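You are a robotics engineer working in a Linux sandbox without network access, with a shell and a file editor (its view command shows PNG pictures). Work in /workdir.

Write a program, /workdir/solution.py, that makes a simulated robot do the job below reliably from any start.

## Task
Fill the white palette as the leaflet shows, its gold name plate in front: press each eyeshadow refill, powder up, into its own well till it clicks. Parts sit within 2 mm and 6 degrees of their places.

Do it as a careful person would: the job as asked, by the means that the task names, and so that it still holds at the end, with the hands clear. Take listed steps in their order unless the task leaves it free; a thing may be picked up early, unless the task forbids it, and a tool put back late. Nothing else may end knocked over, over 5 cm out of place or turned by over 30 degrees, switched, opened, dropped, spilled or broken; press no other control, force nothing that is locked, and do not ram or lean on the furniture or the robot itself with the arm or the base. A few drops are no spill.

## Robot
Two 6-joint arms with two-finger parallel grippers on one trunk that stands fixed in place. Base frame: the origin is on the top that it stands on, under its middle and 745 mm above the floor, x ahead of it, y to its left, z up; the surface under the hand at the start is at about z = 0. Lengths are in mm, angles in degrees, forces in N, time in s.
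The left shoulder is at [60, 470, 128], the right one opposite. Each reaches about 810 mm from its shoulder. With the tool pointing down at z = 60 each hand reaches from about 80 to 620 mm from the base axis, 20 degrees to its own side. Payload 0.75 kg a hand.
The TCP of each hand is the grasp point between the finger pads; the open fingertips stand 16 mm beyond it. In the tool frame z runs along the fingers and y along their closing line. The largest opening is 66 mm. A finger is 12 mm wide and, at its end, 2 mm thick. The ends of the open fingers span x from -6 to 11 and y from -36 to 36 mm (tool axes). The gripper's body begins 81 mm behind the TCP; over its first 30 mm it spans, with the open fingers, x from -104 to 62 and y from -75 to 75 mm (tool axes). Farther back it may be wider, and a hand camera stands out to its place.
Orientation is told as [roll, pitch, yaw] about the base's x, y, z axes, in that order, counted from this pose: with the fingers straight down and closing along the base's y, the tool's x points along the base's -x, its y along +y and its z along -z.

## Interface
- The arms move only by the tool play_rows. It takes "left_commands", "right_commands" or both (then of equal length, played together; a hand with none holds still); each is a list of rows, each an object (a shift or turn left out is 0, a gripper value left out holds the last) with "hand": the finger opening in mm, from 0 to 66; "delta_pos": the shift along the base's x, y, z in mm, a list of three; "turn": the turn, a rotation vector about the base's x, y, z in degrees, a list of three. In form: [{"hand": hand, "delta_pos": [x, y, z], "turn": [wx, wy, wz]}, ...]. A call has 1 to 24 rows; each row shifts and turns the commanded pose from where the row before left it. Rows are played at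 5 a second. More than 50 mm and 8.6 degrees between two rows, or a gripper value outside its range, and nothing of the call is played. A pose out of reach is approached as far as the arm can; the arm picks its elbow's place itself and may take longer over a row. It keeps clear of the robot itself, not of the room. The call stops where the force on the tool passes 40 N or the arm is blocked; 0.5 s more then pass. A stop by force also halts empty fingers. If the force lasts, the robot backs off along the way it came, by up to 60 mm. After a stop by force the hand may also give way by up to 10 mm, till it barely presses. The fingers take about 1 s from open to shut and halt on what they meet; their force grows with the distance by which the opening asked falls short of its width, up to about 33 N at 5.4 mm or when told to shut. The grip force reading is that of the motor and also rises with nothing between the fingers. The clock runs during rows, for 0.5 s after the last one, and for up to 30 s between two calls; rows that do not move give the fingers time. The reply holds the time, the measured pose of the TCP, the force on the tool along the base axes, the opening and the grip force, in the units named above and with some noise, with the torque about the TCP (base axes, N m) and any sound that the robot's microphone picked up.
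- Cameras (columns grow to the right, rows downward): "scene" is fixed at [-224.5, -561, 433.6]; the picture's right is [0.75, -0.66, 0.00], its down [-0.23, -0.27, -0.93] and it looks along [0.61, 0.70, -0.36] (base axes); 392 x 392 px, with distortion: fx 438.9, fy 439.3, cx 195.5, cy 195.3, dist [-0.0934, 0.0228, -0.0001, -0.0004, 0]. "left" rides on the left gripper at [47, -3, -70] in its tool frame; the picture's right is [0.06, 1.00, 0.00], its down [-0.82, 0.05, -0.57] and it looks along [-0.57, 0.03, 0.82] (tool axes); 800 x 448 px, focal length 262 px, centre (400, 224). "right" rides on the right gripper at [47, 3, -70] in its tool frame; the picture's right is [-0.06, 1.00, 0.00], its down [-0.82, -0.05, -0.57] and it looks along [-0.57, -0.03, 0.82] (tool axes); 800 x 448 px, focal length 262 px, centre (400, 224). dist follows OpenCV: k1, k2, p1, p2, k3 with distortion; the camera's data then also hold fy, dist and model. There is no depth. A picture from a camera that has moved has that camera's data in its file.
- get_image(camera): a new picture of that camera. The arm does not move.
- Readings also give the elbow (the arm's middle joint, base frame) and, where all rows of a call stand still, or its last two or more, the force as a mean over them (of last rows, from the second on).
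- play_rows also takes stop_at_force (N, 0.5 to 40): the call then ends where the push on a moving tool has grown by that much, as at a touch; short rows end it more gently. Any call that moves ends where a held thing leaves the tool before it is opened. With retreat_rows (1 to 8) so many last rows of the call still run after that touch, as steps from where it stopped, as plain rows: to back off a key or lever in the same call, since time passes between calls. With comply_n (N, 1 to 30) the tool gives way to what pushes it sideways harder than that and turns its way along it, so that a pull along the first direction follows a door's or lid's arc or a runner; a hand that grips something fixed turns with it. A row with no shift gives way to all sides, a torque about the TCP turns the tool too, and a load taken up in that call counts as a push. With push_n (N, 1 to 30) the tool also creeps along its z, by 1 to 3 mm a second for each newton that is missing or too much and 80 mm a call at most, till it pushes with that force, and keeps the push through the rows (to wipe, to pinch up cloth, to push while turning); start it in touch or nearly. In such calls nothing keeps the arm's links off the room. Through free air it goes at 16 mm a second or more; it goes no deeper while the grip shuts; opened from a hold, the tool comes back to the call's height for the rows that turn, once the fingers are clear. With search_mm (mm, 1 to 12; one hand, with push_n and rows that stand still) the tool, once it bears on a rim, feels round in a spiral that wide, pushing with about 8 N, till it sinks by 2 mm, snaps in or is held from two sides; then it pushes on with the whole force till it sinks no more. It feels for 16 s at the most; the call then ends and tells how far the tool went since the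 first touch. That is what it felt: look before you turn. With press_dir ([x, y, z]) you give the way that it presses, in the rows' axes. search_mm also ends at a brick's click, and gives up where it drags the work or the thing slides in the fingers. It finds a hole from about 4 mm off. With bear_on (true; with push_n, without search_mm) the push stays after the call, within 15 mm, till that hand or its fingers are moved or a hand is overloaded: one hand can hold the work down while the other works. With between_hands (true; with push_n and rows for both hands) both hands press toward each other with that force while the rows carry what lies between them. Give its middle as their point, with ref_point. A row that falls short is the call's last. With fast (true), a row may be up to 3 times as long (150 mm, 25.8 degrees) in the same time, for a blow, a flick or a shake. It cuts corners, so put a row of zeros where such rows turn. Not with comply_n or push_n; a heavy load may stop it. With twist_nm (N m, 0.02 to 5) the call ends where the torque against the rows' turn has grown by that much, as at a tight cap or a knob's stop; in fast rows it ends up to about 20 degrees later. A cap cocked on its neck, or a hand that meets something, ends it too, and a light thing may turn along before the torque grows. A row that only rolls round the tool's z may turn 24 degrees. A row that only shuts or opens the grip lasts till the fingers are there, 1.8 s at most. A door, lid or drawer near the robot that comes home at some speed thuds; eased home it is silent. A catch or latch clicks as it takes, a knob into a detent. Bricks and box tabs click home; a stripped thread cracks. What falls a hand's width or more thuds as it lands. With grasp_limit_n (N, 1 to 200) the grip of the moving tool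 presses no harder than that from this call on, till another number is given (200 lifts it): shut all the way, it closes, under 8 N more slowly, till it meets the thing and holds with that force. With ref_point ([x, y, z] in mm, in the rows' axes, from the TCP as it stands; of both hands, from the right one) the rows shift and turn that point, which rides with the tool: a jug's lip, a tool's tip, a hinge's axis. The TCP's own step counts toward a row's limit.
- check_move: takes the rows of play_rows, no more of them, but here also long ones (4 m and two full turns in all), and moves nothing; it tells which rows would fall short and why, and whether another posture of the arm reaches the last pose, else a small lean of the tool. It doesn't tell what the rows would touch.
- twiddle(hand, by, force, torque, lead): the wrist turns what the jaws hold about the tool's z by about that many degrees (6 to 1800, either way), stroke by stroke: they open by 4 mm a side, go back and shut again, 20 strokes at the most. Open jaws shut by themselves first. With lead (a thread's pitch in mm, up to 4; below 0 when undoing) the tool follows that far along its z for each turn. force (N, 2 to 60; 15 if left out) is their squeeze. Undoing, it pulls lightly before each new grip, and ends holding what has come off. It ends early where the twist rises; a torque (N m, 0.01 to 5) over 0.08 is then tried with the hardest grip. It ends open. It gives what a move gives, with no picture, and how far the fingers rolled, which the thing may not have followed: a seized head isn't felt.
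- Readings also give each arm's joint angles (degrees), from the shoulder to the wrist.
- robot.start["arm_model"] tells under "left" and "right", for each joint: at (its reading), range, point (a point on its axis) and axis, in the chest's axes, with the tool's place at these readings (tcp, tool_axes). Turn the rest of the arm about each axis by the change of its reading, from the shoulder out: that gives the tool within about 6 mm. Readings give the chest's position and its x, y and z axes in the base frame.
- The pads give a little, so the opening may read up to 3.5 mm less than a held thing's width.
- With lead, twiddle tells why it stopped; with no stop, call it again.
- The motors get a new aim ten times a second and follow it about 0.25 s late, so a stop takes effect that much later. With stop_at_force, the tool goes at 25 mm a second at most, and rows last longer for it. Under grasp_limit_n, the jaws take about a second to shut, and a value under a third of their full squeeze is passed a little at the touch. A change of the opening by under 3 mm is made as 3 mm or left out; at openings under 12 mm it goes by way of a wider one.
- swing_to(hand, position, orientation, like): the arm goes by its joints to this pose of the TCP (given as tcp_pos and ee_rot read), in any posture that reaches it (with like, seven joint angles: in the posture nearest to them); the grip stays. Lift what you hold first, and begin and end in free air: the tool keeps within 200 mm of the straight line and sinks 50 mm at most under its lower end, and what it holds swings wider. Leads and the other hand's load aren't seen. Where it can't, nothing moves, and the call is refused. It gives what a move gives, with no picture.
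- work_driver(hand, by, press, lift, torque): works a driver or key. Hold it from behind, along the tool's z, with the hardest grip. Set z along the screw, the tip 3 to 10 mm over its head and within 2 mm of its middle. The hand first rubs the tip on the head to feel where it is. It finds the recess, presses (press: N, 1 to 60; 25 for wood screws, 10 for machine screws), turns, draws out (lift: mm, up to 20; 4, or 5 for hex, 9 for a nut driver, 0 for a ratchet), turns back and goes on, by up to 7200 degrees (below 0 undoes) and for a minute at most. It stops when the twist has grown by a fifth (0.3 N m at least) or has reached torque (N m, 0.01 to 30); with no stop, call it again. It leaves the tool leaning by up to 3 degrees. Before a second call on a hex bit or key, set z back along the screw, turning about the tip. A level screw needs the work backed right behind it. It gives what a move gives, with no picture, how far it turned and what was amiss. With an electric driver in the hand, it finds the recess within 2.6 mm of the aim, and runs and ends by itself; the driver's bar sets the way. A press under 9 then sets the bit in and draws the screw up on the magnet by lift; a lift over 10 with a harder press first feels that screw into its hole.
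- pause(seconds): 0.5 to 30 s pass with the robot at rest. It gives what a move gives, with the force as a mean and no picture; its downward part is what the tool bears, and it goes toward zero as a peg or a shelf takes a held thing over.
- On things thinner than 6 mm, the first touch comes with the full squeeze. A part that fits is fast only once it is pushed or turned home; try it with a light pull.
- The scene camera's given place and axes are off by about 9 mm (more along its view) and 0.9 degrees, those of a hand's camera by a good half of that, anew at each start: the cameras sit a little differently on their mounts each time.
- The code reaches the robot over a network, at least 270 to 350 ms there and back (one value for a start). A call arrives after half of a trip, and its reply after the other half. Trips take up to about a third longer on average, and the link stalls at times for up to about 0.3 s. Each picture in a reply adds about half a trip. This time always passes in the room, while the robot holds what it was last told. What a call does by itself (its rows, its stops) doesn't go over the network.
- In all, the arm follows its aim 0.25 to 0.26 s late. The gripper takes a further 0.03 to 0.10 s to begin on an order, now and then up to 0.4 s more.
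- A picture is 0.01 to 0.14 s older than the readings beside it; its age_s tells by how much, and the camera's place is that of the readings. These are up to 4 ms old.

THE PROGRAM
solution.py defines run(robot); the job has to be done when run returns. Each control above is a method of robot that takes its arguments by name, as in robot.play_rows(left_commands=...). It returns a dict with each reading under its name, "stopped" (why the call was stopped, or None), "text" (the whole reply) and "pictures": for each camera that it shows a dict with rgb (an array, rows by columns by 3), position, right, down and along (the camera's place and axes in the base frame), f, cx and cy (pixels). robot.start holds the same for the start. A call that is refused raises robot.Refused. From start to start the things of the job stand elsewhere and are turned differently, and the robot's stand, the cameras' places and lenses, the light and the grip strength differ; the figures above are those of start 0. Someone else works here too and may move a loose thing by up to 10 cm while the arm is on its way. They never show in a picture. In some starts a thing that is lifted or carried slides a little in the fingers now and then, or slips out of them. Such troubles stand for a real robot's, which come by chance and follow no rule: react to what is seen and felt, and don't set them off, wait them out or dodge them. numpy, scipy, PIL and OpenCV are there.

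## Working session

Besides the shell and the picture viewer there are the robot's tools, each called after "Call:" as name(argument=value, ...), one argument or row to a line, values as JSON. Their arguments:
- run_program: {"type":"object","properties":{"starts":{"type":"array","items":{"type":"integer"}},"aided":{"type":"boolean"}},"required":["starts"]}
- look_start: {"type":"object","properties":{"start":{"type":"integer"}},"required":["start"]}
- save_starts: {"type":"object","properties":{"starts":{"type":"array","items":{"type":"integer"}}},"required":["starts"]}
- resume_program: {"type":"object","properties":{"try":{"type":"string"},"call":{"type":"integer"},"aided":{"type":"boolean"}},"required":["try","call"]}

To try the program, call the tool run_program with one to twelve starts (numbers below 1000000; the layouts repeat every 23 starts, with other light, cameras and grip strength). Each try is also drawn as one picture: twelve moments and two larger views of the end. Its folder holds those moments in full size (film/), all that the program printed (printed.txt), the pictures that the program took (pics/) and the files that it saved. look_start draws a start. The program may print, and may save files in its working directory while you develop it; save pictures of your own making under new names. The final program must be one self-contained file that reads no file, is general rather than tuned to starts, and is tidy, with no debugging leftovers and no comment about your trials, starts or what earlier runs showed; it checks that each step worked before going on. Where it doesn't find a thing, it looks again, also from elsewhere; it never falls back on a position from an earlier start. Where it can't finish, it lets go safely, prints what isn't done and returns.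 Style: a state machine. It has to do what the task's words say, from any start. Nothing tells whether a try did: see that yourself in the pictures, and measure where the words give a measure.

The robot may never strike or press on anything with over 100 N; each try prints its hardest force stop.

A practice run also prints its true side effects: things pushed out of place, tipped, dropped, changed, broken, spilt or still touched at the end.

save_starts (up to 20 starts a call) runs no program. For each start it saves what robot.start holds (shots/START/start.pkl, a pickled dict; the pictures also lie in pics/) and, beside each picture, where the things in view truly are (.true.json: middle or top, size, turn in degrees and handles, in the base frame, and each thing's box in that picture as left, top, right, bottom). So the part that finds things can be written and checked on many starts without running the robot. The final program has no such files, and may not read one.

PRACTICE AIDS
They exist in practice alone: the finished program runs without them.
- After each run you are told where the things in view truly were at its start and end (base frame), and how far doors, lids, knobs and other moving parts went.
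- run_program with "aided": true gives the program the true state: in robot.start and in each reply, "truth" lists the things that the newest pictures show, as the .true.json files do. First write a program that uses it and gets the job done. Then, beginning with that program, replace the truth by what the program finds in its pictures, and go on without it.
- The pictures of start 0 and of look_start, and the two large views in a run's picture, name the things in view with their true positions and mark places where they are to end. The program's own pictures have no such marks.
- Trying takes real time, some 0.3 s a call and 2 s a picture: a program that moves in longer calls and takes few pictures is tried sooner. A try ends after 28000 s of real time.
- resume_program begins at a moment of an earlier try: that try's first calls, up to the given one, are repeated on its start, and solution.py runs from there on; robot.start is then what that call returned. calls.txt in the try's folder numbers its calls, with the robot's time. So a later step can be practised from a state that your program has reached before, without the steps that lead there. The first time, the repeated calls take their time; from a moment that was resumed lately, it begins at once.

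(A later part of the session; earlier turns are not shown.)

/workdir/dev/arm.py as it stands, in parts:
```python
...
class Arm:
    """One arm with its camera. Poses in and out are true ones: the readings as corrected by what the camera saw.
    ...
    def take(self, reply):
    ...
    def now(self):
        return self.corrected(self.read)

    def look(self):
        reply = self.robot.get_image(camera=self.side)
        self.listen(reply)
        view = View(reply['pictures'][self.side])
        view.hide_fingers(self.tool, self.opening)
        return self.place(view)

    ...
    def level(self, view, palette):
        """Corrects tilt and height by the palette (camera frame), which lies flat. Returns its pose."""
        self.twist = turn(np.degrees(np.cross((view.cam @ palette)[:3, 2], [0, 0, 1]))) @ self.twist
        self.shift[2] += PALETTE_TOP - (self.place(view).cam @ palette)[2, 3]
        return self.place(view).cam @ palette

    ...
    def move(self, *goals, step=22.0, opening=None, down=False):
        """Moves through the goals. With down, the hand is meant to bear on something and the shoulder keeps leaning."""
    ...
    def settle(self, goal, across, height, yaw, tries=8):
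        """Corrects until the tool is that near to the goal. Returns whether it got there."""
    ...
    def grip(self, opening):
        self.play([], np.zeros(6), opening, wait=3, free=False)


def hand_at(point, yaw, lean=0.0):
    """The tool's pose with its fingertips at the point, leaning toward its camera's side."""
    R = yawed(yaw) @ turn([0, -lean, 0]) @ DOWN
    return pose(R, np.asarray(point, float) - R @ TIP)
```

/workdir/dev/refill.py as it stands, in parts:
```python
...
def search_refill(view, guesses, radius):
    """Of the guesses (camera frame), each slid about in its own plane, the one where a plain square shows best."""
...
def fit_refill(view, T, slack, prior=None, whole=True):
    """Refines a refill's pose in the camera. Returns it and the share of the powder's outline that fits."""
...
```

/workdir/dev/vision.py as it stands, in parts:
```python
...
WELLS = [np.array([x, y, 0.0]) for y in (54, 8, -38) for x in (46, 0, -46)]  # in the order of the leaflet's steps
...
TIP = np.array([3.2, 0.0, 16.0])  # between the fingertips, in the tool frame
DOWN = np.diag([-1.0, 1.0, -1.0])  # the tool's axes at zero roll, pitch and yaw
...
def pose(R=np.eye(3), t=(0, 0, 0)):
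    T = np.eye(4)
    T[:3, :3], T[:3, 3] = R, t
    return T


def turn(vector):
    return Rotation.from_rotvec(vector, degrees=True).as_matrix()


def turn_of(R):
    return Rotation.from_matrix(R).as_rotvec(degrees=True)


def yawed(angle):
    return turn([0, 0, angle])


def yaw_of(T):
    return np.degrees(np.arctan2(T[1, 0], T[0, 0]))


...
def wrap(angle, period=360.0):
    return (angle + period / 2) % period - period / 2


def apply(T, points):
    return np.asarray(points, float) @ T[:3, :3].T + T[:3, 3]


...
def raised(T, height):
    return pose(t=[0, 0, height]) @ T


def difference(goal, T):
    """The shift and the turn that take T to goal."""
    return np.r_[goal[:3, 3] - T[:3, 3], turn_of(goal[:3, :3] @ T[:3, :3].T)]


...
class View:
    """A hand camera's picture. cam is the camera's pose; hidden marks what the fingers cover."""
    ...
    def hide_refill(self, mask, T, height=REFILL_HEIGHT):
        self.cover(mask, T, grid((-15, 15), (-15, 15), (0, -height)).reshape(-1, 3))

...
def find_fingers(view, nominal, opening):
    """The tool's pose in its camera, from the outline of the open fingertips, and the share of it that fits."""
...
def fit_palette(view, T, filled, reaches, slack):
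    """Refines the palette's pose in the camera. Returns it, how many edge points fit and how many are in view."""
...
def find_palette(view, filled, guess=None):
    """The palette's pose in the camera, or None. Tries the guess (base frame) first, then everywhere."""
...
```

```bash
cd /workdir; cat runs/017_start2/printed.txt | cut -c1-150
```

```text
right fingers 1.0
survey pal [289.39 -79.41  25.  ] -88.6 [-3.41  0.16  0.  ] [0.   0.   0.53] 100 100
===== gold
held [3.62 0.22 9.92] [-0.14 -0.06 -0.12] 29.0
--- well 4 yaw 0 corner -1.0 -1.0 near
over pal [300.06 -91.99  25.  ] -88.84 [-2.8   0.65  0.02] [  7.61 -10.59  -2.46] 267 273
near pal [300.32 -92.21  25.  ] -88.96 [-2.79  0.79  0.02] [  7.61 -10.59  -2.65] 230 244
   near     [2.92 4.71 4.78 8.88] rot [ 8.49 -7.86  0.47] [1.2 2.5 5.6]
   settle   [1.62 2.94 1.43 5.44] rot [ 8.46 -7.71  0.05] [3.3 5.3 2.7]
   settle   [2.99 2.27 0.25 4.53] rot [ 8.2  -8.58 -0.46] [4.2 4.7 1.8]
   down     [ 2.24  2.89 -1.68  2.7 ] rot [ 8.54 -8.42  0.05] [2.4 5.8 2.6]
   feel     [ 2.52  2.85 -2.09  2.24] rot [ 8.75 -8.31  0.15] [3.4 6.5 2.4]
   feel     [ 1.93  1.31 -5.97 -1.59] rot [ 9.04 -8.42  0.08] [4.8 7.3 1.1]
   feel     [ 1.66  1.24 -6.25 -1.92] rot [ 9.04 -8.33 -0.03] [-0.8  0.4  1.3]
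   feel     [ 2.08  1.37 -7.31 -2.93] rot [ 9.22 -8.46 -0.2 ] [2.8 4.5 3.2]
   feel     [ 2.17  1.44 -7.83 -3.44] rot [ 9.31 -8.47 -0.29] [3.9 6.9 5.6]
   feel     [ 2.18  1.51 -7.86 -3.37] rot [ 9.7  -8.67 -0.23] [2.6 4.8 9. ]
   up       [ 2.07  1.19 -7.76 -3.23] rot [ 9.63 -8.73  0.07] [-2.7 -3.8 -3. ]
   up2      [ 1.64  0.7  -5.73 -1.19] rot [ 8.93 -8.73  0.02] [-3.3 -7.7 -2.2]
   slid     [ 1.09  0.76 -5.38 -0.9 ] rot [ 8.83 -8.63 -0.  ] [-2.  -4.9 -2.6]
   sunk     [ 0.89  0.86 -7.81 -3.22] rot [ 9.22 -8.84 -0.05] [ 8.7 10.7  7.2]
   rim -3.37 SANK -0.14
--- well 1 yaw 90 corner 1.0 -1.0 far
over pal [299.07 -93.51  25.  ] -88.91 [-3.82  0.59  0.01] [  7.61 -10.59   1.83] 351 354
near pal [299.01 -93.46  25.  ] -88.92 [-3.67  0.71  0.01] [  7.61 -10.59   1.32] 312 340
   near     [2.19 0.97 4.92 8.77] rot [7.41 7.4  0.04] [2.2 2.2 4.3]
   settle   [2.6  2.05 2.18 6.03] rot [ 7.61  7.39 -0.07] [5.  5.6 1.9]
   down     [ 2.4   3.71 -3.28  0.57] rot [7.41 7.41 0.24] [1.7 1.  0.1]
   feel     [ 2.19  3.43 -4.16 -0.41] rot [7.41 7.21 0.35] [6.2 9.8 6. ]
   feel     [ 2.19  3.29 -4.14 -0.39] rot [7.32 7.21 0.36] [2.  5.4 5.5]
   up       [ 3.19  3.98 -2.04  1.87] rot [7.61 7.5  0.02] [-6.6 -9.1 -1.8]
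   slid     [-1.42 -2.56 -0.48  2.75] rot [6.32 6.2  0.16] [-4.8 -4.9  0.3]
   sunk     [-2.29 -3.33 -0.61  2.1 ] rot [ 5.82  5.19 -0.07] [ 8.   8.6 12.8]
   rim -0.39 SANK -2.49
--- well 0 yaw 0 corner 1.0 1.0 far
over pal [298.71 -94.28  25.  ] -88.78 [-3.37  0.57  0.01] [  7.61 -10.59   1.38] 235 248
near pal [298.78 -94.21  25.  ] -89.02 [-3.34  0.71  0.01] [  7.61 -10.59   1.86] 184 207
   near     [ 4.19  5.32 -0.97  3.42] rot [-8.56  8.42  0.23] [1.8 2.4 4.5]
   settle   [1.79 1.9  2.88 7.07] rot [-8.04  8.12 -0.21] [ -8.6 -10.2  -1.9]
   settle   [0.33 2.75 2.69 6.71] rot [-8.26  7.72  0.19] [3.1 1.9 2.5]
   settle   [2.83 2.64 0.94 5.18] rot [-8.13  8.23 -0.31] [4.9 3.7 3.2]
   down     [ 3.26  3.01 -2.51  1.67] rot [-8.06  8.02  0.18] [4.7 4.8 2.8]
   feel     [ 3.25  3.14 -3.38  0.66] rot [-7.74  8.22 -0.23] [0.1 2.3 2.2]
   feel     [ 2.26  2.49 -3.82  0.11] rot [-7.53  8.12 -0.35] [3.8 3.3 3.7]
   feel     [ 1.89  2.23 -4.27 -0.39] rot [-7.44  7.92 -0.26] [6.4 6.4 7.9]
   up       [ 3.28  3.99 -3.04  1.18] rot [-8.15  8.12 -0.01] [-7.6 -9.7 -3.7]
   slid     [-0.73 -0.06 -2.82  0.89] rot [-7.26  7.12  0.02] [ -9.6 -10.5   0.2]
   sunk     [-1.45 -2.56 -6.75 -3.48] rot [-6.29  6.72  0.46] [3.1 3.7 7.2]
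   rim -0.39 SANK 3.09
   level    [-2.87 -3.15 -4.16 -4.51] rot [ 0.62 -0.67  0.62] [ 6.7  8.1 17.7]
   press    [-2.88 -3.17 -4.01 -4.52] rot [ 0.92 -0.96  0.64] [ 5.   5.4 22.3]
after gold pal [300.63 -92.35  25.  ] -88.31 [-2.91  1.13  0.03] [  7.61 -10.59  -1.7 ] 210 234
   RESULT [19.0, 32.0] 0 [297.0, -89.0, 17.0]
===== purple
held [ 5.72 -2.15 10.23] [-0.11 12.35  2.4 ] 0.0
--- well 7 yaw 90 corner -1.0 1.0 near
over pal [300.2  -90.51  25.  ] -89.05 [-2.89  1.64  0.04] [  7.61 -10.59  -4.64] 314 325
near pal [300.27 -90.65  25.  ] -89.13 [-2.88  1.63  0.04] [  7.61 -10.59  -4.71] 297 309
   near     [4.66 3.66 4.81 9.03] rot [-8.17 -8.13  0.24] [1.6 2.3 5.7]
   settle   [2.81 1.81 1.1  5.3 ] rot [-8.05 -8.23  0.35] [1.7 6.5 1.9]
   down     [ 2.41  2.33 -1.7   2.72] rot [-8.49 -8.75  0.05] [2.2 6.2 3.4]
   feel     [ 2.    2.64 -3.4   1.1 ] rot [-8.68 -9.03 -0.23] [3.2 7.  3. ]
   feel     [ 2.32  2.85 -3.46  1.08] rot [-8.77 -9.23 -0.39] [2.1 5.6 2.7]
   feel     [ 2.67  2.93 -5.04 -0.35] rot [-9.06 -9.78 -0.27] [3.4 5.8 3.8]
   feel     [ 2.23  2.72 -5.56 -0.87] rot [-9.05 -9.88 -0.28] [1.6 5.1 2.1]
   feel     [ 2.62  2.57 -7.19 -2.4 ] rot [ -9.26 -10.32  -0.12] [2.  5.7 3. ]
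   feel     [ 1.9   2.66 -9.23 -4.31] rot [ -9.56 -10.69  -0.65] [3.1 5.3 2.1]
   up       [-0.39  0.8  -9.83 -5.29] rot [-8.8  -9.93 -0.5 ] [-4.9 -5.  -3.9]
   up2      [ 1.19  2.64 -7.08 -2.25] rot [-9.34 -9.81 -0.26] [-1.  -5.1 -2.3]
   slid     [ 1.05 -0.08 -5.38 -0.95] rot [-8.51 -9.09  0.39] [-3.6 -7.9 -2.3]
   sunk     [  0.15   0.1  -10.51  -5.59] rot [-9.53 -9.82 -0.31] [4.2 5.1 2.9]
   rim -4.31 SANK 1.28
--- well 5 yaw 90 corner 1.0 -1.0 far
over pal [301.18 -89.5   25.  ] -88.59 [-3.54  0.91  0.01] [  7.61 -10.59  -1.24] 290 301
near pal [300.99 -89.68  25.  ] -88.78 [-3.55  1.1   0.02] [  7.61 -10.59  -1.47] 262 267
   near     [0.89 1.7  3.81 7.81] rot [8.   7.71 0.35] [1.4 2.6 5.1]
   settle   [2.75 1.81 0.36 4.51] rot [ 8.    8.07 -0.37] [4.7 7.  3. ]
   down     [ 3.14  2.44 -2.69  1.41] rot [7.9  7.89 0.03] [6.2 8.1 1.7]
   feel     [ 2.89  2.44 -2.98  1.07] rot [7.9  7.79 0.03] [4.1 5.2 2. ]
   feel     [ 2.59  2.38 -3.15  0.9 ] rot [7.8  7.79 0.02] [4.  4.6 2.7]
   up       [ 3.61  4.43 -1.34  2.97] rot [ 8.29  8.3  -0.04] [-4.9 -9.5 -3.4]
   slid     [-2.09 -1.65  0.2   3.67] rot [7.04 6.67 0.14] [3.2 5.4 1.2]
   sunk     [-2.02 -2.   -5.75 -2.49] rot [6.65 6.27 0.29] [3.5 6.9 2.3]
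   rim 0.90 SANK 3.39
--- well 3 yaw 90 corner 1.0 -1.0 far
over pal [300.76 -90.44  25.  ] -88.91 [-3.49  1.62  0.04] [  7.61 -10.59  -1.57] 208 208
near pal [302.68 -92.8   25.  ] -91.04 [-5.33  1.33  0.  ] [  7.61 -10.59  -0.76] 73 118
   near     [ 3.46  3.3  -2.82  1.42] rot [ 8.03 10.89  1.53] [2.3 1.8 4.7]
   settle   [4.41 3.74 0.12 5.33] rot [10.14 10.06  0.04] [-5.9 -6.3 -3.5]
   settle   [2.13 1.68 2.14 7.2 ] rot [9.75 9.75 0.01] [-4.1 -6.8 -1.6]
   settle   [0.99 1.8  2.3  7.25] rot [ 9.55  9.65 -0.01] [3.6 3.  1.8]
   settle   [2.56 2.26 1.6  6.72] rot [ 9.94  9.81 -0.67] [2.3 4.7 1.9]
   down     [ 1.5   2.32 -0.47  4.44] rot [ 9.55  9.42 -0.4 ] [4.1 4.7 3.3]
   feel     [ 3.38  0.99 -1.72  3.03] rot [9.15 9.75 0.13] [4.3 5.4 3.2]
   feel     [ 3.5   2.19 -2.74  2.12] rot [9.36 9.55 0.17] [2.9 4.8 3. ]
   feel     [ 3.04  1.75 -3.01  1.8 ] rot [9.26 9.45 0.16] [4.1 4.  3.4]
   feel     [ 3.24  2.48 -6.45 -1.7 ] rot [9.16 9.14 0.06] [5.1 5.6 1.5]
   feel     [ 3.26  2.11 -6.82 -2.12] rot [ 9.06  9.14 -0.05] [5.8 4.8 4. ]
   feel     [ 2.83  1.65 -8.51 -3.96] rot [ 8.77  8.82 -0.18] [5.1 5.3 2.3]
   up       [ 5.23  3.56 -8.1  -3.34] rot [9.16 9.55 0.14] [-4.6 -7.5 -3.3]
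   up2      [ 0.86  1.68 -5.32 -0.77] rot [ 8.87  8.71 -0.46] [-2.9 -3.1 -0.7]
   slid     [ 0.08 -1.06 -5.82 -1.55] rot [8.3  8.23 0.28] [4.9 6.1 2.4]
   sunk     [ -2.42  -1.07 -11.02  -7.16] rot [ 7.52  7.4  -0.1 ] [5.4 3.1 1.6]
   rim -3.96 SANK 3.20
   level    [ -0.35  -2.51 -11.25 -11.44] rot [-0.38  0.02  0.01] [ 6.2  3.4 12.3]
   press    [ -0.55  -2.61 -11.03 -11.45] rot [-0.8  -0.42  0.39] [ 2.8 -1.1 18.8]
PALETTE LOST 71 211
after purple pal [302.68 -92.8   25.  ] -91.04 [-5.33  1.33  0.  ] [  7.61 -10.59  -0.76] 71 211
   RESULT [9.0, 22.0] 0 [296.0, -95.0, 37.0]
===== brown
Traceback (most recent call last):
  File "solution.py", line 567, in run
    try: job(Spy(robot),views)
         ~~~^^^^^^^^^^^^^^^^^^
  File "solution.py", line 610, in job
    A.move(G,step=5); A.settle(G,1.0,1.0,0.7)
    ~~~~~~^^^^^^^^^^
  File "solution.py", line 502, in move
    self.play(aims[k:k + 24], ways[min(k + 22, len(ways) - 1)], opening, free=not down)
    ~~~~~~~~~^^^^^^^^^^^^^^^^^^^^^^^^^^^^^^^^^^^^^^^^^^^^^^^^^^^^^^^^^^^^^^^^^^^^^^^^^^
  File "solution.py", line 478, in play
    raise Trouble(f'the {self.side} arm {self.stopped}')
<run_path>.Trouble: the right arm stopped in row 6 (right hand): the force on the tool passed its limit at 42 N (the readings are from after the stop)
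```

```bash
cd /workdir; python3 - <<'E'
import pickle,numpy as np
np.set_printoptions(precision=2,suppress=True,linewidth=220)
C,JL=pickle.load(open('runs/017_start2/calls.pkl','rb'))
for k,(q0,aim0,q,aim,q1,F) in enumerate(JL[:34]):
    print(k,'want',q-q0,'daim',aim-aim0,'got',q1-q0,'aim-q',aim-q1)
print(JL[0][0])
E
```

```text
0 want [ 0.11  0.    0.64 -0.97 -0.54  1.27] daim [ 0.19  0.    0.7  -0.63 -0.58  0.97] got [-0.02 -0.    0.66 -0.24 -0.57  0.64] aim-q [ 0.3   0.7   0.3  -0.94 -0.28  0.88]
1 want [ 0.13  0.   -0.02 -0.72  0.02  0.63] daim [ 0.13  0.    0.   -0.72  0.    0.63] got [ 0.27 -0.01  0.3  -1.37 -0.49  1.63] aim-q [ 0.04  0.71  0.02  0.42  0.19 -0.75]
2 want [-0.13  0.    0.42  0.6  -0.72 -0.93] daim [-0.47  0.    0.72  1.04 -1.2  -1.43] got [-0.04  0.08  0.32  0.49 -0.63 -0.83] aim-q [-0.26  0.63  0.42  0.32 -0.39 -0.35]
3 want [-0.09  0.    0.29  0.09 -0.43 -0.08] daim [-0.09  0.    0.29  0.09 -0.43 -0.08] got [-0.15 -0.01  0.12  0.34 -0.24 -0.46] aim-q [-0.11  0.64  0.49 -0.03 -0.49  0.13]
4 want [ 0.06  0.01  0.46 -0.28 -0.68  0.41] daim [ 0.    0.    0.29  0.   -0.49  0.  ] got [-0.08 -0.06  1.    0.06 -1.24 -0.02] aim-q [-0.03  0.7  -0.22 -0.09  0.26  0.15]
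5 want [ 0.14  0.07 -0.25 -0.36  0.07  0.46] daim [ 0.    0.    0.29  0.   -0.5   0.56] got [-0.01  0.02  0.02  0.09  0.01  0.05] aim-q [-0.02  0.68  0.05 -0.18 -0.25  0.66]
6 want [ 0.15  0.05  0.03 -0.47 -0.45  0.44] daim [ 0.    0.    0.3   0.   -0.5   0.03] got [-0.04  0.03  0.22 -0.04 -0.47  0.17] aim-q [ 0.01  0.64  0.13 -0.14 -0.28  0.52]
7 want [ 0.18  0.02  0.11 -0.45 -0.49  0.3 ] daim [ 0.    0.    0.3   0.   -0.51  0.03] got [-0.03  0.02  0.1   0.04 -0.2   0.04] aim-q [ 0.04  0.62  0.33 -0.18 -0.59  0.51]
8 want [ 0.21 -0.    0.31 -0.52 -0.8   0.29] daim [ 0.    0.    0.3   0.   -0.51  0.03] got [-0.02 -0.23  0.43  0.06 -0.64 -0.1 ] aim-q [ 0.06  0.86  0.2  -0.24 -0.46  0.64]
9 want [ 0.23  0.   -0.51 -0.53  0.63  0.34] daim [ 0.34  0.   -1.03 -0.52  1.38 -0.05] got [ 0.04 -0.04  0.04 -0.1   0.03 -0.2 ] aim-q [ 0.36  0.9  -0.87 -0.66  0.89  0.79]
10 want [ 0.19  0.   -0.47 -0.44  0.48  0.55] daim [ 0.19  0.   -0.47 -0.44  0.48  0.55] got [ 0.22  0.03 -0.58 -0.58  1.16  0.62] aim-q [ 0.14  0.87 -0.22 -0.08 -0.37  0.18]
11 want [ 0.11  0.   -0.09  0.16  0.82  0.01] daim [ 0.11  0.   -0.09  0.6   0.82  0.  ] got [ 0.05  0.01 -0.1   0.03  0.24  0.05] aim-q [ 0.23  0.87 -0.31  0.35  0.89  0.2 ]
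12 want [ 0.1   0.    1.23  0.03 -1.2   0.12] daim [ 0.1   0.    1.86  0.03 -1.8   0.16] got [ 0.02 -0.01  0.62 -0.02 -1.05  0.11] aim-q [ 0.25  0.88  0.92  0.28 -0.45  0.26]
13 want [ 0.07  0.    0.59 -0.06 -0.66  0.05] daim [ 0.25  0.    0.66 -0.35 -0.62  0.38] got [-0.01  0.05  0.37  0.01 -0.42  0.06] aim-q [ 0.25  0.63  0.54 -0.3  -0.54  0.24]
14 want [ 0.08  0.    0.73 -0.07 -0.97 -0.04] daim [ 0.08  0.    0.73 -0.07 -0.97 -0.54] got [ 0.23  0.07  0.95 -0.16 -1.15 -0.09] aim-q [ 0.02  0.56  0.1  -0.14 -0.12 -0.21]
15 want [-0.15  0.    0.24  0.09 -0.51  0.01] daim [-0.49  0.    0.24  0.53 -0.51  0.  ] got [-0.06  0.    0.17  0.11 -0.32 -0.21] aim-q [-0.26  0.56  0.39  0.2  -0.49  0.01]
16 want [-0.09 -0.    0.31 -0.02 -0.53  0.21] daim [ 0.    0.    0.24  0.   -0.34  0.  ] got [ 0.02 -0.03  0.05 -0.08 -0.08  0.04] aim-q [-0.28  0.59  0.58  0.27 -0.75 -0.03]
17 want [-0.11  0.   -0.37  0.05  0.45  0.21] daim [-0.    0.   -1.26 -0.    1.5   0.49] got [-0.03 -0.05 -0.31  0.07  0.77  0.3 ] aim-q [-0.24  0.64 -0.37  0.2  -0.02  0.16]
18 want [-0.13  0.   -0.04 -0.03 -1.51 -0.2 ] daim [-0.13  0.   -0.04 -0.45 -2.11 -0.7 ] got [-0.17 -0.01 -0.35 -0.22 -1.46 -0.24] aim-q [-0.13  0.65 -0.01 -0.03 -0.35 -0.2 ]
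19 want [ 0.03  0.    1.35  0.2  -1.8  -0.05] daim [ 0.    0.    1.99  0.64 -1.8  -0.05] got [-0.11 -0.63  1.15  0.27 -1.61  0.01] aim-q [-0.06  1.29  0.52  0.14 -0.48 -0.31]
20 want [ 0.05  0.   -0.64  0.1  -0.01  0.28] daim [ 0.19  0.   -1.23  0.15  0.    0.55] got [ 0.    0.01 -0.94  0.18  0.2   0.43] aim-q [ 0.21  0.65 -0.01  0.14 -0.57  0.1 ]
21 want [ 0.04  0.    0.28 -0.08 -0.19 -0.15] daim [ 0.04  0.    0.92 -0.52 -0.19 -0.65] got [ 0.01 -0.    0.02 -0.5  -0.13 -0.24] aim-q [ 0.2   0.66  0.59  0.2  -0.36 -0.16]
22 want [ 0.03  0.    0.27  0.42 -0.06  0.09] daim [ 0.    0.    0.27  0.86 -0.06  0.59] got [ 0.01  0.01  0.37  0.53 -0.13  0.33] aim-q [ 0.16  0.64  0.22  0.12 -0.23  0.01]
23 want [ 0.02  0.    0.48 -0.1  -0.81 -0.27] daim [ 0.    0.    0.48 -0.54 -0.88 -0.77] got [ 0.06  0.02  0.67 -0.14 -0.88 -0.41] aim-q [ 0.1   0.63  0.13 -0.18 -0.23 -0.11]
24 want [-0.04  0.    0.23  0.04 -0.58  0.11] daim [-0.31  0.    0.23  0.44 -0.58  0.61] got [-0.19 -0.02  0.23  0.4  -0.3   0.09] aim-q [-0.02  0.65  0.32 -0.13 -0.58  0.27]
25 want [ 0.15  0.02  0.24 -0.35 -0.65  0.01] daim [ 0.    0.    0.24  0.   -0.37  0.  ] got [-0.06  0.08 -0.06  0.07 -0.24  0.02] aim-q [ 0.04  0.57  0.62 -0.2  -0.71  0.25]
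26 want [ 0.22 -0.06  0.55 -0.42 -0.78 -0.03] daim [ 0.    0.    0.24  0.   -0.37  0.  ] got [ 0.03 -0.03  0.14 -0.09 -0.31 -0.04] aim-q [ 0.02  0.6   0.73 -0.12 -0.77  0.29]
27 want [ 0.18  0.   -0.39 -0.34  0.74  0.05] daim [ 0.34  0.   -1.44 -0.44  1.81  0.02] got [ 0.14 -0.02 -0.2  -0.35  0.87  0.02] aim-q [ 0.22  0.62 -0.52 -0.2   0.17  0.29]
28 want [ 0.03  0.   -0.07  0.01 -1.51 -0.02] daim [ 0.03  0.   -0.07  0.   -2.11  0.  ] got [ 0.04  0.05 -0.2  -0.13 -1.19  0.05] aim-q [ 0.16  0.58 -0.19 -0.09 -0.62  0.2 ]
29 want [-0.01  0.    0.91  0.14 -1.82 -0.13] daim [ 0.    0.    1.55  0.45 -1.82 -0.58] got [-0.03  0.02  0.77  0.35 -1.76 -0.63] aim-q [ 0.2   0.56  0.46  0.   -0.36  0.25]
30 want [-0.07  0.    0.61  0.12 -0.46 -0.16] daim [-0.16  0.    0.83  0.17 -0.83 -0.01] got [-0.03  0.04  0.64  0.44 -0.52 -0.74] aim-q [-0.21  0.69  0.29 -0.11 -0.24  0.32]
31 want [-0.02  0.    0.81 -0.13 -1.52  0.34] daim [ 0.    0.    0.81 -0.57 -1.52  0.84] got [ 0.01  0.    0.84 -0.2  -1.54  0.34] aim-q [-0.18  0.68  0.29 -0.15 -0.27  0.25]
32 want [-0.02  0.    0.41  0.17 -0.79 -0.13] daim [ 0.    0.    0.41  0.61 -0.79 -0.63] got [-0.03  0.01  0.5  -0.06 -0.87  0.25] aim-q [-0.14  0.67  0.23  0.45 -0.22 -0.62]
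33 want [ 0.01 -0.01  0.31  0.32 -0.65 -0.49] daim [ 0.    0.    0.39  0.1  -0.73 -0.12] got [ 0.   -0.03  0.12 -0.01 -0.32  0.14] aim-q [-0.15  0.7   0.5   0.56 -0.64 -0.88]
[ 58.49  17.44 101.1   -1.31  47.48  57.87]
```

```bash
cd /workdir; grep -E "=====|---|rim|RESULT|hear|level|press|held" runs/017_start16/printed.txt | cut -c1-150; python3 - <<'E'
import pickle,collections
C,JL=pickle.load(open('runs/017_start16/calls.pkl','rb'))
c=collections.Counter()
for n,k,r in C:
    for l in r['text'].splitlines(): c[l.split(':')[0][:60]]+=1
print(c)
E
```

```text
===== pink
held [ 1.7   0.81 10.7 ] [-0.02  0.12  1.04] 28.9
--- well 4 yaw 0 corner -1.0 1.0 near
   rim -0.69 SANK 1.00
--- well 1 yaw -90 corner 1.0 1.0 far
   rim -1.35 SANK -2.69
--- well 2 yaw 0 corner 1.0 -1.0 far
   rim 0.59 SANK -1.26
   level    [-2.71 -3.26 -1.62 -2.  ] rot [-0.57 -0.74 -0.32] [ 2.9 -4.1 20.7]
   press    [-2.94 -3.48 -1.35 -2.  ] rot [-1.16 -1.25 -0.23] [-0.6  0.5 22.7]
   RESULT [25.0, 38.0] 0 [300.0, 108.0, 17.0]
===== teal
held [ 2.3   2.05 12.58] [ 0.   11.65  0.79] 28.9
--- well 7 yaw -90 corner -1.0 -1.0 near
   rim -2.47 SANK -0.17
--- well 3 yaw -90 corner 1.0 1.0 far
   rim 0.10 SANK -1.98
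--- well 5 yaw -90 corner 1.0 1.0 far
   rim -0.80 SANK 2.31
   level    [-3.27 -2.94 -6.53 -6.9 ] rot [ 0.44 -0.71  0.45] [ 6.1 -5.3 15.2]
   press    [-3.43 -2.92 -6.39 -6.92] rot [ 0.64 -1.01  0.4 ] [ 4.4 -2.5 20.6]
   RESULT [18.0, 31.0] 0 [302.0, 106.0, 17.0]
===== black
held [2.93 1.91 9.73] [ 0.25 -0.5   0.79] 28.9
--- well 6 yaw 0 corner -1.0 1.0 near
   rim -0.55 SANK 1.12
--- well 4 yaw -90 corner 1.0 1.0 far
   rim -0.76 SANK 2.64
--- well 8 yaw 0 corner 1.0 -1.0 far
   rim -2.34 SANK 1.13
   level    [-3.06 -4.31 -5.18 -5.7 ] rot [-1.   -0.93  0.29] [ 4.6 -7.3 20.7]
   press    [-3.24 -4.41 -5.06 -5.74] rot [-1.3  -1.13  0.29] [-0.7  0.8 20.7]
   RESULT [18.0, 31.0] 0 [307.0, 99.0, 17.0]
Counter({'t': 187, 'left_tcp_pos': 187, 'left_ee_rot': 187, 'left_wrist_force': 187, 'left_torque': 187, 'left_opening': 187, 'left_gripper_force': 187, 'left_joint angles': 187, 'left_elbow': 187, 'right_tcp_pos': 187, 'right_ee_rot': 187, 'right_wrist_force': 187, 'right_torque': 187, 'right_opening': 187, 'right_gripper_force': 187, 'right_joint angles': 187, 'right_elbow': 187, 'chest position': 187, 'chest axes': 187, "left joints allow a turn about the tool's z of": 186, 'taken': 40, 'left_mean force': 6, 'right_mean force': 6, "right joints allow a turn about the tool's z of": 1})
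```

```bash
cd /workdir; cat > dev/exp6.py <<'E'

import pickle
np.set_printoptions(precision=2,suppress=True,linewidth=200)
TRUTH={}
class Spy:
    def __init__(s,r): s.r=r; s.start=r.start; s.Refused=r.Refused
    def __getattr__(s,n):
        def f(**k):
            rep=getattr(s.r,n)(**k)
            if 'hear' in rep['text']: print('      ',n,[l for l in rep['text'].splitlines() if 'hear' in l])
            if n=='get_image': TRUTH.update({t['name'].split()[0]:t for t in rep['truth']})
            return rep
        return f
def run(robot):
    views=[]
    try: job(Spy(robot),views)
    finally: pickle.dump(views,open('log.pkl','wb'))
def job(robot,views):
    s=robot.start; tr={t['name'].split()[0]:t for t in s['truth']}; TRUTH.update(tr)
    y0=tr['grey']['centre'][1]
    side,other,sg=('right','left',-1) if y0<=10 else ('left','right',1)
    L=Arm(robot,other); A=Arm(robot,side)
    L.move(hand_at([280,-sg*350,200],0))
    A.tool,qual=find_fingers(View(s['pictures'][side]),A.nominal,66); print(side,'fingers',qual)
    TP=pose(yawed(tr['white']['yaw']),[*tr['white']['centre'][:2],25]); filled=[]
    def see(tag,P=None,held=None):
        v=A.look()
        if P is not None:
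            keep=v.hidden.copy()
            if held is not None: v.hide_refill(v.hidden,A.tool@held)
            T,good,vis=fit_palette(v,inv(v.cam)@P,filled,(20,12,8,5,3,2),[10,10,2,1,1,5]) if tag!='survey' else (find_palette(v,filled,P),100,100)
            if good<0.7*vis:
                t=TRUTH['white']; T,good,vis=fit_palette(v,inv(v.cam)@pose(yawed(t['yaw']),[*t['centre'][:2],25]),filled,(20,12,8,5,3,2),[10,10,2,1,1,5]); print('refit')
            v.hidden=keep
            if good<0.6*vis: print('PALETTE LOST',good,vis)
            else: P=A.level(v,T)
            print('  ',tag,'pal',P[:3,3],round(yaw_of(P),2),turn_of(A.twist),A.shift[2].round(2),good,vis)
        views.append((tag,v.image.astype(np.uint8),v.read,v.cam,A.tool,A.opening,dict(TRUTH),P,held,list(filled)))
        return v,P
    A.move(hand_at([TP[0,3]-60,y0+sg*60,130],0)); v,P=see('survey',TP)
    A.shift[:2]+=TP[:2,3]-P[:2,3]; P=TP
    plan={'right':(('gold',0),('purple',3),('brown',6),('cream',1)),'left':(('pink',2),('teal',5),('black',8),('red',1),('orange',4))}[side]
    TILT=9
    for i,(name,k) in enumerate(plan):
        print('=====',name)
        lean=(0,12,0,12,12)[i]
        for att in range(3):
            t=TRUTH[name]; c=np.array(t['centre'],float); c[2]=22
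            nat=-sg*35
            hy=nat+wrap(t['yaw']-nat,90)
            A.move(raised(A.now,30),hand_at(c+[0,0,70],hy,lean),opening=44)
            R=pose(yawed(hy),c)
            def loc(tag,R,radius):
                v,_=see(tag+' '+name)
                sc,T=search_refill(v,[inv(v.cam)@R@pose(yawed(a)) for a in (-6,-3,0,3,6)],radius); T,q=fit_refill(v,T,[5,5,.3,.2,.2,5]); R=v.cam@T
                return v,R
            A.move(hand_at(c+[0,0,25],yaw_of(R),lean)); v,R=loc('hover',R,14)
            if norm(TRUTH[name]['centre'][:2]-c[:2])>4: print('MOVED'); continue
            G=hand_at(R[:3,3]-[0,0,5],yaw_of(R),lean)
            A.move(raised(G,12),step=6)
            A.move(G,step=5); A.settle(G,1.5,1.2,1.5)
            A.grip(0)
            if A.opening>25: break
            print('MISSED'); see('missed')
        v,R=loc('grip',R,5); held=inv(A.now)@R; print('   held',held[:3,3],turn_of(held[:3,:3]@DOWN),A.opening)
        hy=-sg*90 if i%2 or k in(1,4) else 0
        def well(): return pose(yawed(hy+wrap(yaw_of(P)-hy,90)),apply(P,WELLS[k]))
        sx,sy=np.sign((inv(well())[:3,:3]@(well()[:3,3]-[60,sg*470,25]))[:2])
        corner=np.array([15*sx,15*sy,-13.]); point=apply(held,corner)
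        def goal(off,depth,tilt=TILT):
            Rr=turn([-sy*tilt,sx*tilt,0]); at=np.array([sx*(15.4-off),sy*(15.4-off),-depth])
            return well()@pose(Rr,at-Rr@corner)@inv(held)
        def rd(tag):
            X=inv(well())@A.now@held; c=apply(X,corner); side_z=min(apply(X,corner*[-1,1,1])[2],apply(X,corner*[1,-1,1])[2])
            r=np.array([15.4-c[0]*sx,15.4-c[1]*sy,c[2],side_z])
            print('   %-8s'%tag,r,'rot',turn_of(X[:3,:3]),A.force); return r
        A.move(raised(A.now,40),goal(15,-40)); v,P=see('over',P,held)
        for att in range(3):
            A.move(goal(13,-25),goal(9,-13),step=5); v,P=see('near',P,held); rd('near')
            A.move(goal(4.5,1.0),goal(-1,3.2),goal(-2.5,7.5),step=2.5); rd('swoop')
            v,P=see('swoop',P,held); r=rd('seen')
            if r[3]<-0.9: break
            print('   RETRY'); A.move(raised(A.now,30),step=8)
        if i%2:
            G=goal(-0.3,5,1); d=difference(G,A.now); n=6
            lever=A.now[:3,:3]@point
            rep=robot.play_rows(**{side+'_commands':[{'turn':(d[3:]/n).tolist()}]*n},push_n=2,ref_point=lever.tolist()); A.take(rep); A.aim=A.q
            rd('level'); print('      ',rep['stopped'])
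        A.grip(38)
        A.move(raised(A.now,22),step=8); filled.append(k)
        W=well(); A.move(hand_at(W[:3,3]+[0,0,22],yaw_of(W),lean/2),opening=25)
        v,P=see('after '+name,P); t=TRUTH[name]; print('   DROP',t['foot_top_z'],t['tilt'],TRUTH['white']['centre'])
        if t['tilt']>17 or t['foot_top_z'][0]>22: continue
        W=well(); A.move(hand_at(W[:3,3]+[0,0,11],yaw_of(W),lean/2),step=4)
        G=hand_at(W[:3,3]+[0,0,-3],yaw_of(W),lean/2); A.move(G,step=2.5,down=True); print('   press',apply(inv(W)@A.now,TIP),A.force)
        A.move(raised(A.now,30),step=8)
        v,P=see('pressed '+name,P); t=TRUTH[name]; print('   RESULT',t['foot_top_z'],t['tilt'],TRUTH['white']['centre'],TRUTH['white']['yaw'])
    A.move(raised(A.now,40),hand_at([260,sg*200,150],0))
E
cat dev/vision.py dev/refill.py dev/arm.py dev/exp6.py > solution.py
```

```text
(no output)
```

Call:
run_program(
  starts=[2,16],
  aided=true,
)

```text
start 2: the program crashed; ended at 95 s after 56 calls; force stops 1, the hardest at 40 N; side effects: refill palette is still touched; picture: runs/018_start2/film.png
truly, at the start (base frame, mm): white refill palette middle [297.0, -90.0, 17.0], turned -90.0 degrees; cream eyeshadow refill middle [365.0, -315.0, 16.0], turned -90.0 degrees; pink eyeshadow refill middle [228.0, 68.0, 16.0], turned 82.0 degrees; gold eyeshadow refill middle [245.0, -245.0, 16.0], turned -90.0 degrees; orange eyeshadow refill middle [365.0, 135.0, 16.0], turned -90.0 degrees; red eyeshadow refill middle [365.0, 65.0, 16.0], turned -90.0 degrees; purple eyeshadow refill middle [245.0, -315.0, 16.0], turned -90.0 degrees; teal eyeshadow refill middle [245.0, 135.0, 16.0], turned -90.0 degrees; brown eyeshadow refill middle [365.0, -245.0, 16.0], turned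 -90.0 degrees; black eyeshadow refill middle [305.0, 100.0, 16.0], turned -90.0 degrees; grey work board middle [325.0, -90.0, 5.0], turned -90.0 degrees; palette leaflet middle [592.0, -90.0, 133.0], turned -90.0 degrees
truly, at the end (base frame, mm): white refill palette middle [303.0, -84.0, 17.0], turned -88.0 degrees; cream eyeshadow refill middle [365.0, -315.0, 15.0], turned -90.0 degrees; pink eyeshadow refill middle [228.0, 68.0, 15.0], turned 82.0 degrees; gold eyeshadow refill middle [358.0, -128.0, 25.0], turned -87.0 degrees; orange eyeshadow refill middle [365.0, 135.0, 15.0], turned -90.0 degrees; red eyeshadow refill middle [365.0, 65.0, 15.0], turned -90.0 degrees; purple eyeshadow refill middle [312.0, -129.0, 25.0], turned 1.0 degrees; teal eyeshadow refill middle [245.0, 135.0, 15.0], turned -90.0 degrees; brown eyeshadow refill middle [365.0, -245.0, 15.0], turned -90.0 degrees; black eyeshadow refill middle [305.0, 100.0, 15.0], turned -90.0 degrees; grey work board middle [325.0, -90.0, 4.0], turned -90.0 degrees; palette leaflet middle [592.0, -90.0, 133.0], turned -90.0 degrees; green stem holder middle [150.0, -90.0, -318.0], turned -90.0 degrees; brown work board middle [250.0, -90.0, -345.0], turned -90.0 degrees
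02] 1.75 175 187
   seen     [ 0.64  0.67 -7.71 -2.9 ] rot [-9.21  9.33 -0.47] [-12.8 -15.1   3.7]
   after gold pal [302.82 -92.77  25.  ] -88.08 [-2.93  1.14  0.03] -1.38 194 215
   DROP [19.0, 32.0] 0 [299.0, -88.0, 17.0]
       play_rows ['heard: snap']
   press [-0.53 -0.33  5.01] [-2.3 -2.8 18.4]
   pressed gold pal [302.86 -92.4   25.  ] -87.84 [-3.05  0.9   0.03] -0.85 224 246
   RESULT [18.0, 31.0] 0 [299.0, -88.0, 17.0] -89.0
===== purple
   held [ 0.83 -0.14 10.24] [-0.05 11.53 -0.44] 29.0
   over pal [302.85 -89.97  25.  ] -88.55 [-3.46  1.35  0.03] -0.21 187 197
   near pal [302.98 -90.51  25.  ] -88.5 [-3.38  1.36  0.04] -0.59 180 203
   near     [ 8.18  7.01 13.69 18.19] rot [ 8.66  8.85 -0.07] [-4.3 -5.9  1.3]
   swoop    [-1.34 -1.44 -7.16 -2.54] rot [8.87 9.36 0.33] [-6.3 -9.1  5.7]
   swoop pal [304.84 -89.29  25.  ] -88.05 [-3.39  1.5   0.04] -0.45 201 220
   seen     [ 0.    0.75 -7.05 -2.35] rot [ 9.05  9.33 -0.1 ] [-6.3 -9.1  5.7]
   level    [-2.42 -2.98 -4.01 -3.51] rot [1.13 0.97 0.21] [4.8 5.4 7.1]
       None
   after purple pal [306.31 -86.71  25.  ] -87.45 [-3.09  1.3   0.04] -1.98 172 192
   DROP [19.0, 32.0] 0 [302.0, -84.0, 17.0]
       play_rows ['heard: snap']
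   press [ 1.89 -0.86  6.36] [-1.7 -2.  18.4]
   pressed purple pal [306.11 -86.66  25.  ] -87.44 [-3.12  1.52  0.04] -2.39 215 235
   RESULT [18.0, 31.0] 0 [302.0, -84.0, 17.0] -88.0
===== brown
Traceback (most recent call last):
  File "solution.py", line 551, in run
    try: job(Spy(robot),views)
         ~~~^^^^^^^^^^^^^^^^^^
  File "solution.py", line 596, in job
    A.move(G,step=5); A.settle(G,1.5,1.2,1.5)
                      ~~~~~~~~^^^^^^^^^^^^^^^
  File "solution.py", line 523, in settle
    self.move(goal, step=4)
    ~~~~~~~~~^^^^^^^^^^^^^^
  File "solution.py", line 502, in move
    self.play(aims[k:k + 24], ways[min(k + 22, len(ways) - 1)], opening, free=not down)
    ~~~~~~~~~^^^^^^^^^^^^^^^^^^^^^^^^^^^^^^^^^^^^^^^^^^^^^^^^^^^^^^^^^^^^^^^^^^^^^^^^^^
  File "solution.py", line 478, in play
    raise Trouble(f'the {self.side} arm {self.stopped}')
<run_path>.Trouble: the right arm stopped in row 3 (right hand): the force on the tool passed its limit at 40 N (the readings are from after the stop); the commanded pose is now the measured one

start 16: the program ran to its end; ended at 202 s after 121 calls; force stops 0; side effects: none; picture: runs/018_start16/film.png
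truly, at the start (base frame, mm): white refill palette middle [297.0, 110.0, 17.0], turned -90.0 degrees; cream eyeshadow refill middle [365.0, -115.0, 16.0], turned -90.0 degrees; pink eyeshadow refill middle [245.0, 265.0, 16.0], turned -90.0 degrees; gold eyeshadow refill middle [264.0, -38.0, 16.0], turned 11.0 degrees; orange eyeshadow refill middle [382.0, 319.0, 16.0], turned -91.0 degrees; red eyeshadow refill middle [367.0, 250.0, 16.0], turned -131.0 degrees; purple eyeshadow refill middle [245.0, -115.0, 16.0], turned -90.0 degrees; teal eyeshadow refill middle [245.0, 335.0, 16.0], turned -90.0 degrees; brown eyeshadow refill middle [365.0, -45.0, 16.0], turned -90.0 degrees; black eyeshadow refill middle [305.0, 300.0, 16.0], turned -90.0 degrees; grey work board middle [325.0, 110.0, 5.0], turned -90.0 degrees; palette leaflet middle [592.0, 110.0, 133.0], turned -90.0 degrees
truly, at the end (base frame, mm): white refill palette middle [314.0, 95.0, 17.0], turned -93.0 degrees; cream eyeshadow refill middle [365.0, -115.0, 16.0], turned -90.0 degrees; pink eyeshadow refill middle [370.0, 137.0, 25.0], turned -93.0 degrees; gold eyeshadow refill middle [264.0, -38.0, 16.0], turned 11.0 degrees; orange eyeshadow refill middle [322.0, 94.0, 25.0], turned 177.0 degrees; red eyeshadow refill middle [368.0, 92.0, 25.0], turned 177.0 degrees; purple eyeshadow refill middle [245.0, -115.0, 16.0], turned -90.0 degrees; teal eyeshadow refill middle [324.0, 140.0, 25.0], turned 177.0 degrees; brown eyeshadow refill middle [365.0, -45.0, 16.0], turned -90.0 degrees; black eyeshadow refill middle [278.0, 142.0, 25.0], turned -93.0 degrees; grey work board middle [325.0, 110.0, 5.0], turned -90.0 degrees; palette leaflet middle [592.0, 110.0, 133.0], turned -90.0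 degrees
.86 -2.95] rot [9.77 9.47 0.1 ] [-12.5  19.    6.8]
   after black pal [305.62 102.49  25.  ] -95.63 [-0.35  1.08 -0.  ] 0.83 227 227
   DROP [18.0, 31.0] 0 [306.0, 101.0, 17.0]
   press [-0.19  0.26  6.24] [-0.4  3.4 30.6]
   pressed black pal [306.04 102.3   25.  ] -95.61 [-0.36  1.05 -0.  ] 0.87 239 239
   RESULT [18.0, 31.0] 0 [306.0, 101.0, 17.0] -92.0
===== red
   held [ 0.24  1.25 11.27] [-0.23 10.98  0.92] 28.9
   over pal [310.76 107.51  25.  ] -95.32 [0.18 0.98 0.  ] 1.97 209 215
   near pal [310.52 108.25  25.  ] -95.39 [0.09 1.05 0.  ] 1.75 182 191
   near     [ 7.91  7.56 13.7  18.33] rot [-8.91  8.98 -0.1 ] [-10.3   9.8  -0.5]
   swoop    [-3.83 -2.59 -5.18 -0.62] rot [-8.99  8.79 -0.32] [-14.4  16.6   1.4]
   swoop pal [314.52 106.08  25.  ] -96.03 [0.16 1.04 0.  ] 1.9 193 207
   seen     [-1.25  1.42 -5.05 -0.46] rot [-9.04  8.8   0.31] [-14.4  16.6   1.4]
   RETRY
   near pal [314.26 105.85  25.  ] -96.0 [0.08 1.06 0.  ] 1.71 177 187
   near     [ 9.08  8.23 11.01 15.65] rot [-9.11  8.95 -0.11] [-8.2  8.5  0.3]
   swoop    [-1.13  0.29 -8.22 -3.42] rot [-9.45  9.22  0.17] [-14.4  14.3   2.8]
   swoop pal [315.47 105.35  25.  ] -96.17 [0.14 1.02 0.  ] 2.2 178 197
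   seen     [-0.52  1.48 -7.73 -2.9 ] rot [-9.43  9.27  0.35] [-14.4  14.3   2.8]
   level    [-4.19 -1.99 -5.05 -4.67] rot [-0.82  0.72  0.26] [ 7.8 -9.7  6.6]
       None
   after red pal [318.04 103.09  25.  ] -96.53 [-0.25  1.28 -0.  ] 1.42 164 173
   DROP [18.0, 31.0] 0 [313.0, 96.0, 17.0]
   press [1.23 0.99 7.45] [-0.1  1.1 17. ]
   pressed red pal [318.54 102.67  25.  ] -96.47 [-0.35  1.36 -0.  ] 1.52 232 236
   RESULT [18.0, 31.0] 0 [313.0, 96.0, 17.0] -93.0
===== orange
   held [ 1.32  0.75 11.25] [-0.21 12.24 -0.13] 28.9
   over pal [317.61  99.94  25.  ] -96.36 [0.22 1.06 0.  ] 1.94 132 155
   near pal [318.06  99.92  25.  ] -96.56 [0.14 1.06 0.  ] 1.95 138 154
   near     [ 7.49  7.8  14.71 19.11] rot [-8.49  8.58  0.27] [-5.5  7.3  1.6]
   swoop    [-0.88  1.64 -7.41 -2.6 ] rot [-9.35  9.3  -0.31] [-13.6  16.6   3.7]
   swoop pal [318.76  99.97  25.  ] -96.59 [0.2  1.03 0.  ] 1.86 140 149
   seen     [-0.97  2.31 -7.51 -2.67] rot [-9.34  9.36 -0.27] [-13.6  16.6   3.7]
   after orange pal [319.09  99.16  25.  ] -96.63 [-0.24  1.26 -0.  ] 1.36 146 158
   DROP [18.0, 31.0] 0 [314.0, 95.0, 17.0]
   press [0.37 0.7  7.5 ] [ 0.3  3.3 22.7]
   pressed orange pal [319.26  98.84  25.  ] -96.56 [-0.25  1.29 -0.  ] 1.5 164 184
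   RESULT [18.0, 31.0] 0 [314.0, 95.0, 17.0] -93.0
```

```bash
cd /workdir; cat runs/018_start2/printed.txt runs/018_start16/printed.txt | grep -v " pal " | cut -c1-150
```

```text
right fingers 1.0
===== gold
   held [3.42 0.39 9.94] [-0.26 -0.03 -0.  ] 29.0
   near     [ 8.58  8.65 14.26 18.83] rot [-8.83  9.14  0.2 ] [ -9.4 -10.    0.7]
   swoop    [-1.6  -1.31 -7.65 -2.85] rot [-9.32  9.24  0.15] [-12.8 -15.1   3.7]
   seen     [ 0.64  0.67 -7.71 -2.9 ] rot [-9.21  9.33 -0.47] [-12.8 -15.1   3.7]
   DROP [19.0, 32.0] 0 [299.0, -88.0, 17.0]
       play_rows ['heard: snap']
   press [-0.53 -0.33  5.01] [-2.3 -2.8 18.4]
   RESULT [18.0, 31.0] 0 [299.0, -88.0, 17.0] -89.0
===== purple
   held [ 0.83 -0.14 10.24] [-0.05 11.53 -0.44] 29.0
   near     [ 8.18  7.01 13.69 18.19] rot [ 8.66  8.85 -0.07] [-4.3 -5.9  1.3]
   swoop    [-1.34 -1.44 -7.16 -2.54] rot [8.87 9.36 0.33] [-6.3 -9.1  5.7]
   seen     [ 0.    0.75 -7.05 -2.35] rot [ 9.05  9.33 -0.1 ] [-6.3 -9.1  5.7]
   level    [-2.42 -2.98 -4.01 -3.51] rot [1.13 0.97 0.21] [4.8 5.4 7.1]
       None
   DROP [19.0, 32.0] 0 [302.0, -84.0, 17.0]
       play_rows ['heard: snap']
   press [ 1.89 -0.86  6.36] [-1.7 -2.  18.4]
   RESULT [18.0, 31.0] 0 [302.0, -84.0, 17.0] -88.0
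===== brown
Traceback (most recent call last):
  File "solution.py", line 551, in run
    try: job(Spy(robot),views)
         ~~~^^^^^^^^^^^^^^^^^^
  File "solution.py", line 596, in job
    A.move(G,step=5); A.settle(G,1.5,1.2,1.5)
                      ~~~~~~~~^^^^^^^^^^^^^^^
  File "solution.py", line 523, in settle
    self.move(goal, step=4)
    ~~~~~~~~~^^^^^^^^^^^^^^
  File "solution.py", line 502, in move
    self.play(aims[k:k + 24], ways[min(k + 22, len(ways) - 1)], opening, free=not down)
    ~~~~~~~~~^^^^^^^^^^^^^^^^^^^^^^^^^^^^^^^^^^^^^^^^^^^^^^^^^^^^^^^^^^^^^^^^^^^^^^^^^^
  File "solution.py", line 478, in play
    raise Trouble(f'the {self.side} arm {self.stopped}')
<run_path>.Trouble: the right arm stopped in row 3 (right hand): the force on the tool passed its limit at 40 N (the readings are from after the stop)
left fingers 0.8275862068965517
===== pink
   held [ 2.    0.86 10.66] [0.05 0.28 0.75] 28.9
   near     [ 7.69  5.76 13.98 18.43] rot [8.67 8.58 0.11] [-5.3  5.9  1.2]
   swoop    [-0.41 -0.05 -7.79 -2.91] rot [ 9.45  9.39 -0.01] [-13.4  14.7   3.6]
   seen     [ 1.74  1.44 -7.7  -2.86] rot [9.38 9.39 0.61] [-13.4  14.7   3.6]
   DROP [18.0, 31.0] 0 [299.0, 108.0, 17.0]
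   press [-0.3   0.31  6.27] [-0.8  0.6 24.1]
   RESULT [18.0, 31.0] 0 [299.0, 108.0, 17.0] -91.0
===== teal
   held [ 0.15  0.75 11.24] [ 0.04 11.62  0.15] 28.9
   near     [ 6.36  5.85 15.36 19.73] rot [-8.4   8.51 -0.09] [-1.7  2.8  3. ]
   swoop    [-1.98 -0.22 -7.62 -2.81] rot [-9.4   9.3  -0.27] [-11.4  13.1   2.9]
   seen     [-0.88  2.7  -7.4  -2.55] rot [-9.42  9.31  0.37] [-11.4  13.1   2.9]
   level    [-4.18 -0.52 -5.4  -5.01] rot [-0.74  0.94 -0.18] [ 4.8 -7.4  7.2]
       None
   DROP [18.0, 31.0] 0 [303.0, 105.0, 17.0]
   press [1.72 1.74 7.5 ] [-0.3  1.4 22.6]
   RESULT [18.0, 31.0] 0 [303.0, 105.0, 17.0] -92.0
===== black
   held [ 2.66  1.04 10.56] [-0.11 -0.48  1.27] 28.9
   near     [10.41  9.17 13.93 18.66] rot [ 9.29  9.08 -0.32] [-8.2 10.4 -0.1]
   swoop    [-1.23 -0.41 -5.64 -0.97] rot [9.16 9.02 0.19] [-8.4 12.3  6.7]
   seen     [ 0.25  1.2  -5.59 -0.89] rot [9.19 9.07 0.12] [-8.4 12.3  6.7]
   RETRY
   near     [ 8.18 10.22 10.9  15.52] rot [9.2  8.89 0.11] [-4.2  7.1  1.3]
   swoop    [ 0.1   1.35 -8.07 -3.19] rot [9.77 9.42 0.11] [-12.5  19.    6.8]
   seen     [ 0.77  1.17 -7.86 -2.95] rot [9.77 9.47 0.1 ] [-12.5  19.    6.8]
   DROP [18.0, 31.0] 0 [306.0, 101.0, 17.0]
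   press [-0.19  0.26  6.24] [-0.4  3.4 30.6]
   RESULT [18.0, 31.0] 0 [306.0, 101.0, 17.0] -92.0
===== red
   held [ 0.24  1.25 11.27] [-0.23 10.98  0.92] 28.9
   near     [ 7.91  7.56 13.7  18.33] rot [-8.91  8.98 -0.1 ] [-10.3   9.8  -0.5]
   swoop    [-3.83 -2.59 -5.18 -0.62] rot [-8.99  8.79 -0.32] [-14.4  16.6   1.4]
   seen     [-1.25  1.42 -5.05 -0.46] rot [-9.04  8.8   0.31] [-14.4  16.6   1.4]
   RETRY
   near     [ 9.08  8.23 11.01 15.65] rot [-9.11  8.95 -0.11] [-8.2  8.5  0.3]
   swoop    [-1.13  0.29 -8.22 -3.42] rot [-9.45  9.22  0.17] [-14.4  14.3   2.8]
   seen     [-0.52  1.48 -7.73 -2.9 ] rot [-9.43  9.27  0.35] [-14.4  14.3   2.8]
   level    [-4.19 -1.99 -5.05 -4.67] rot [-0.82  0.72  0.26] [ 7.8 -9.7  6.6]
       None
   DROP [18.0, 31.0] 0 [313.0, 96.0, 17.0]
   press [1.23 0.99 7.45] [-0.1  1.1 17. ]
   RESULT [18.0, 31.0] 0 [313.0, 96.0, 17.0] -93.0
===== orange
   held [ 1.32  0.75 11.25] [-0.21 12.24 -0.13] 28.9
   near     [ 7.49  7.8  14.71 19.11] rot [-8.49  8.58  0.27] [-5.5  7.3  1.6]
   swoop    [-0.88  1.64 -7.41 -2.6 ] rot [-9.35  9.3  -0.31] [-13.6  16.6   3.7]
   seen     [-0.97  2.31 -7.51 -2.67] rot [-9.34  9.36 -0.27] [-13.6  16.6   3.7]
   DROP [18.0, 31.0] 0 [314.0, 95.0, 17.0]
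   press [0.37 0.7  7.5 ] [ 0.3  3.3 22.7]
   RESULT [18.0, 31.0] 0 [314.0, 95.0, 17.0] -93.0
```

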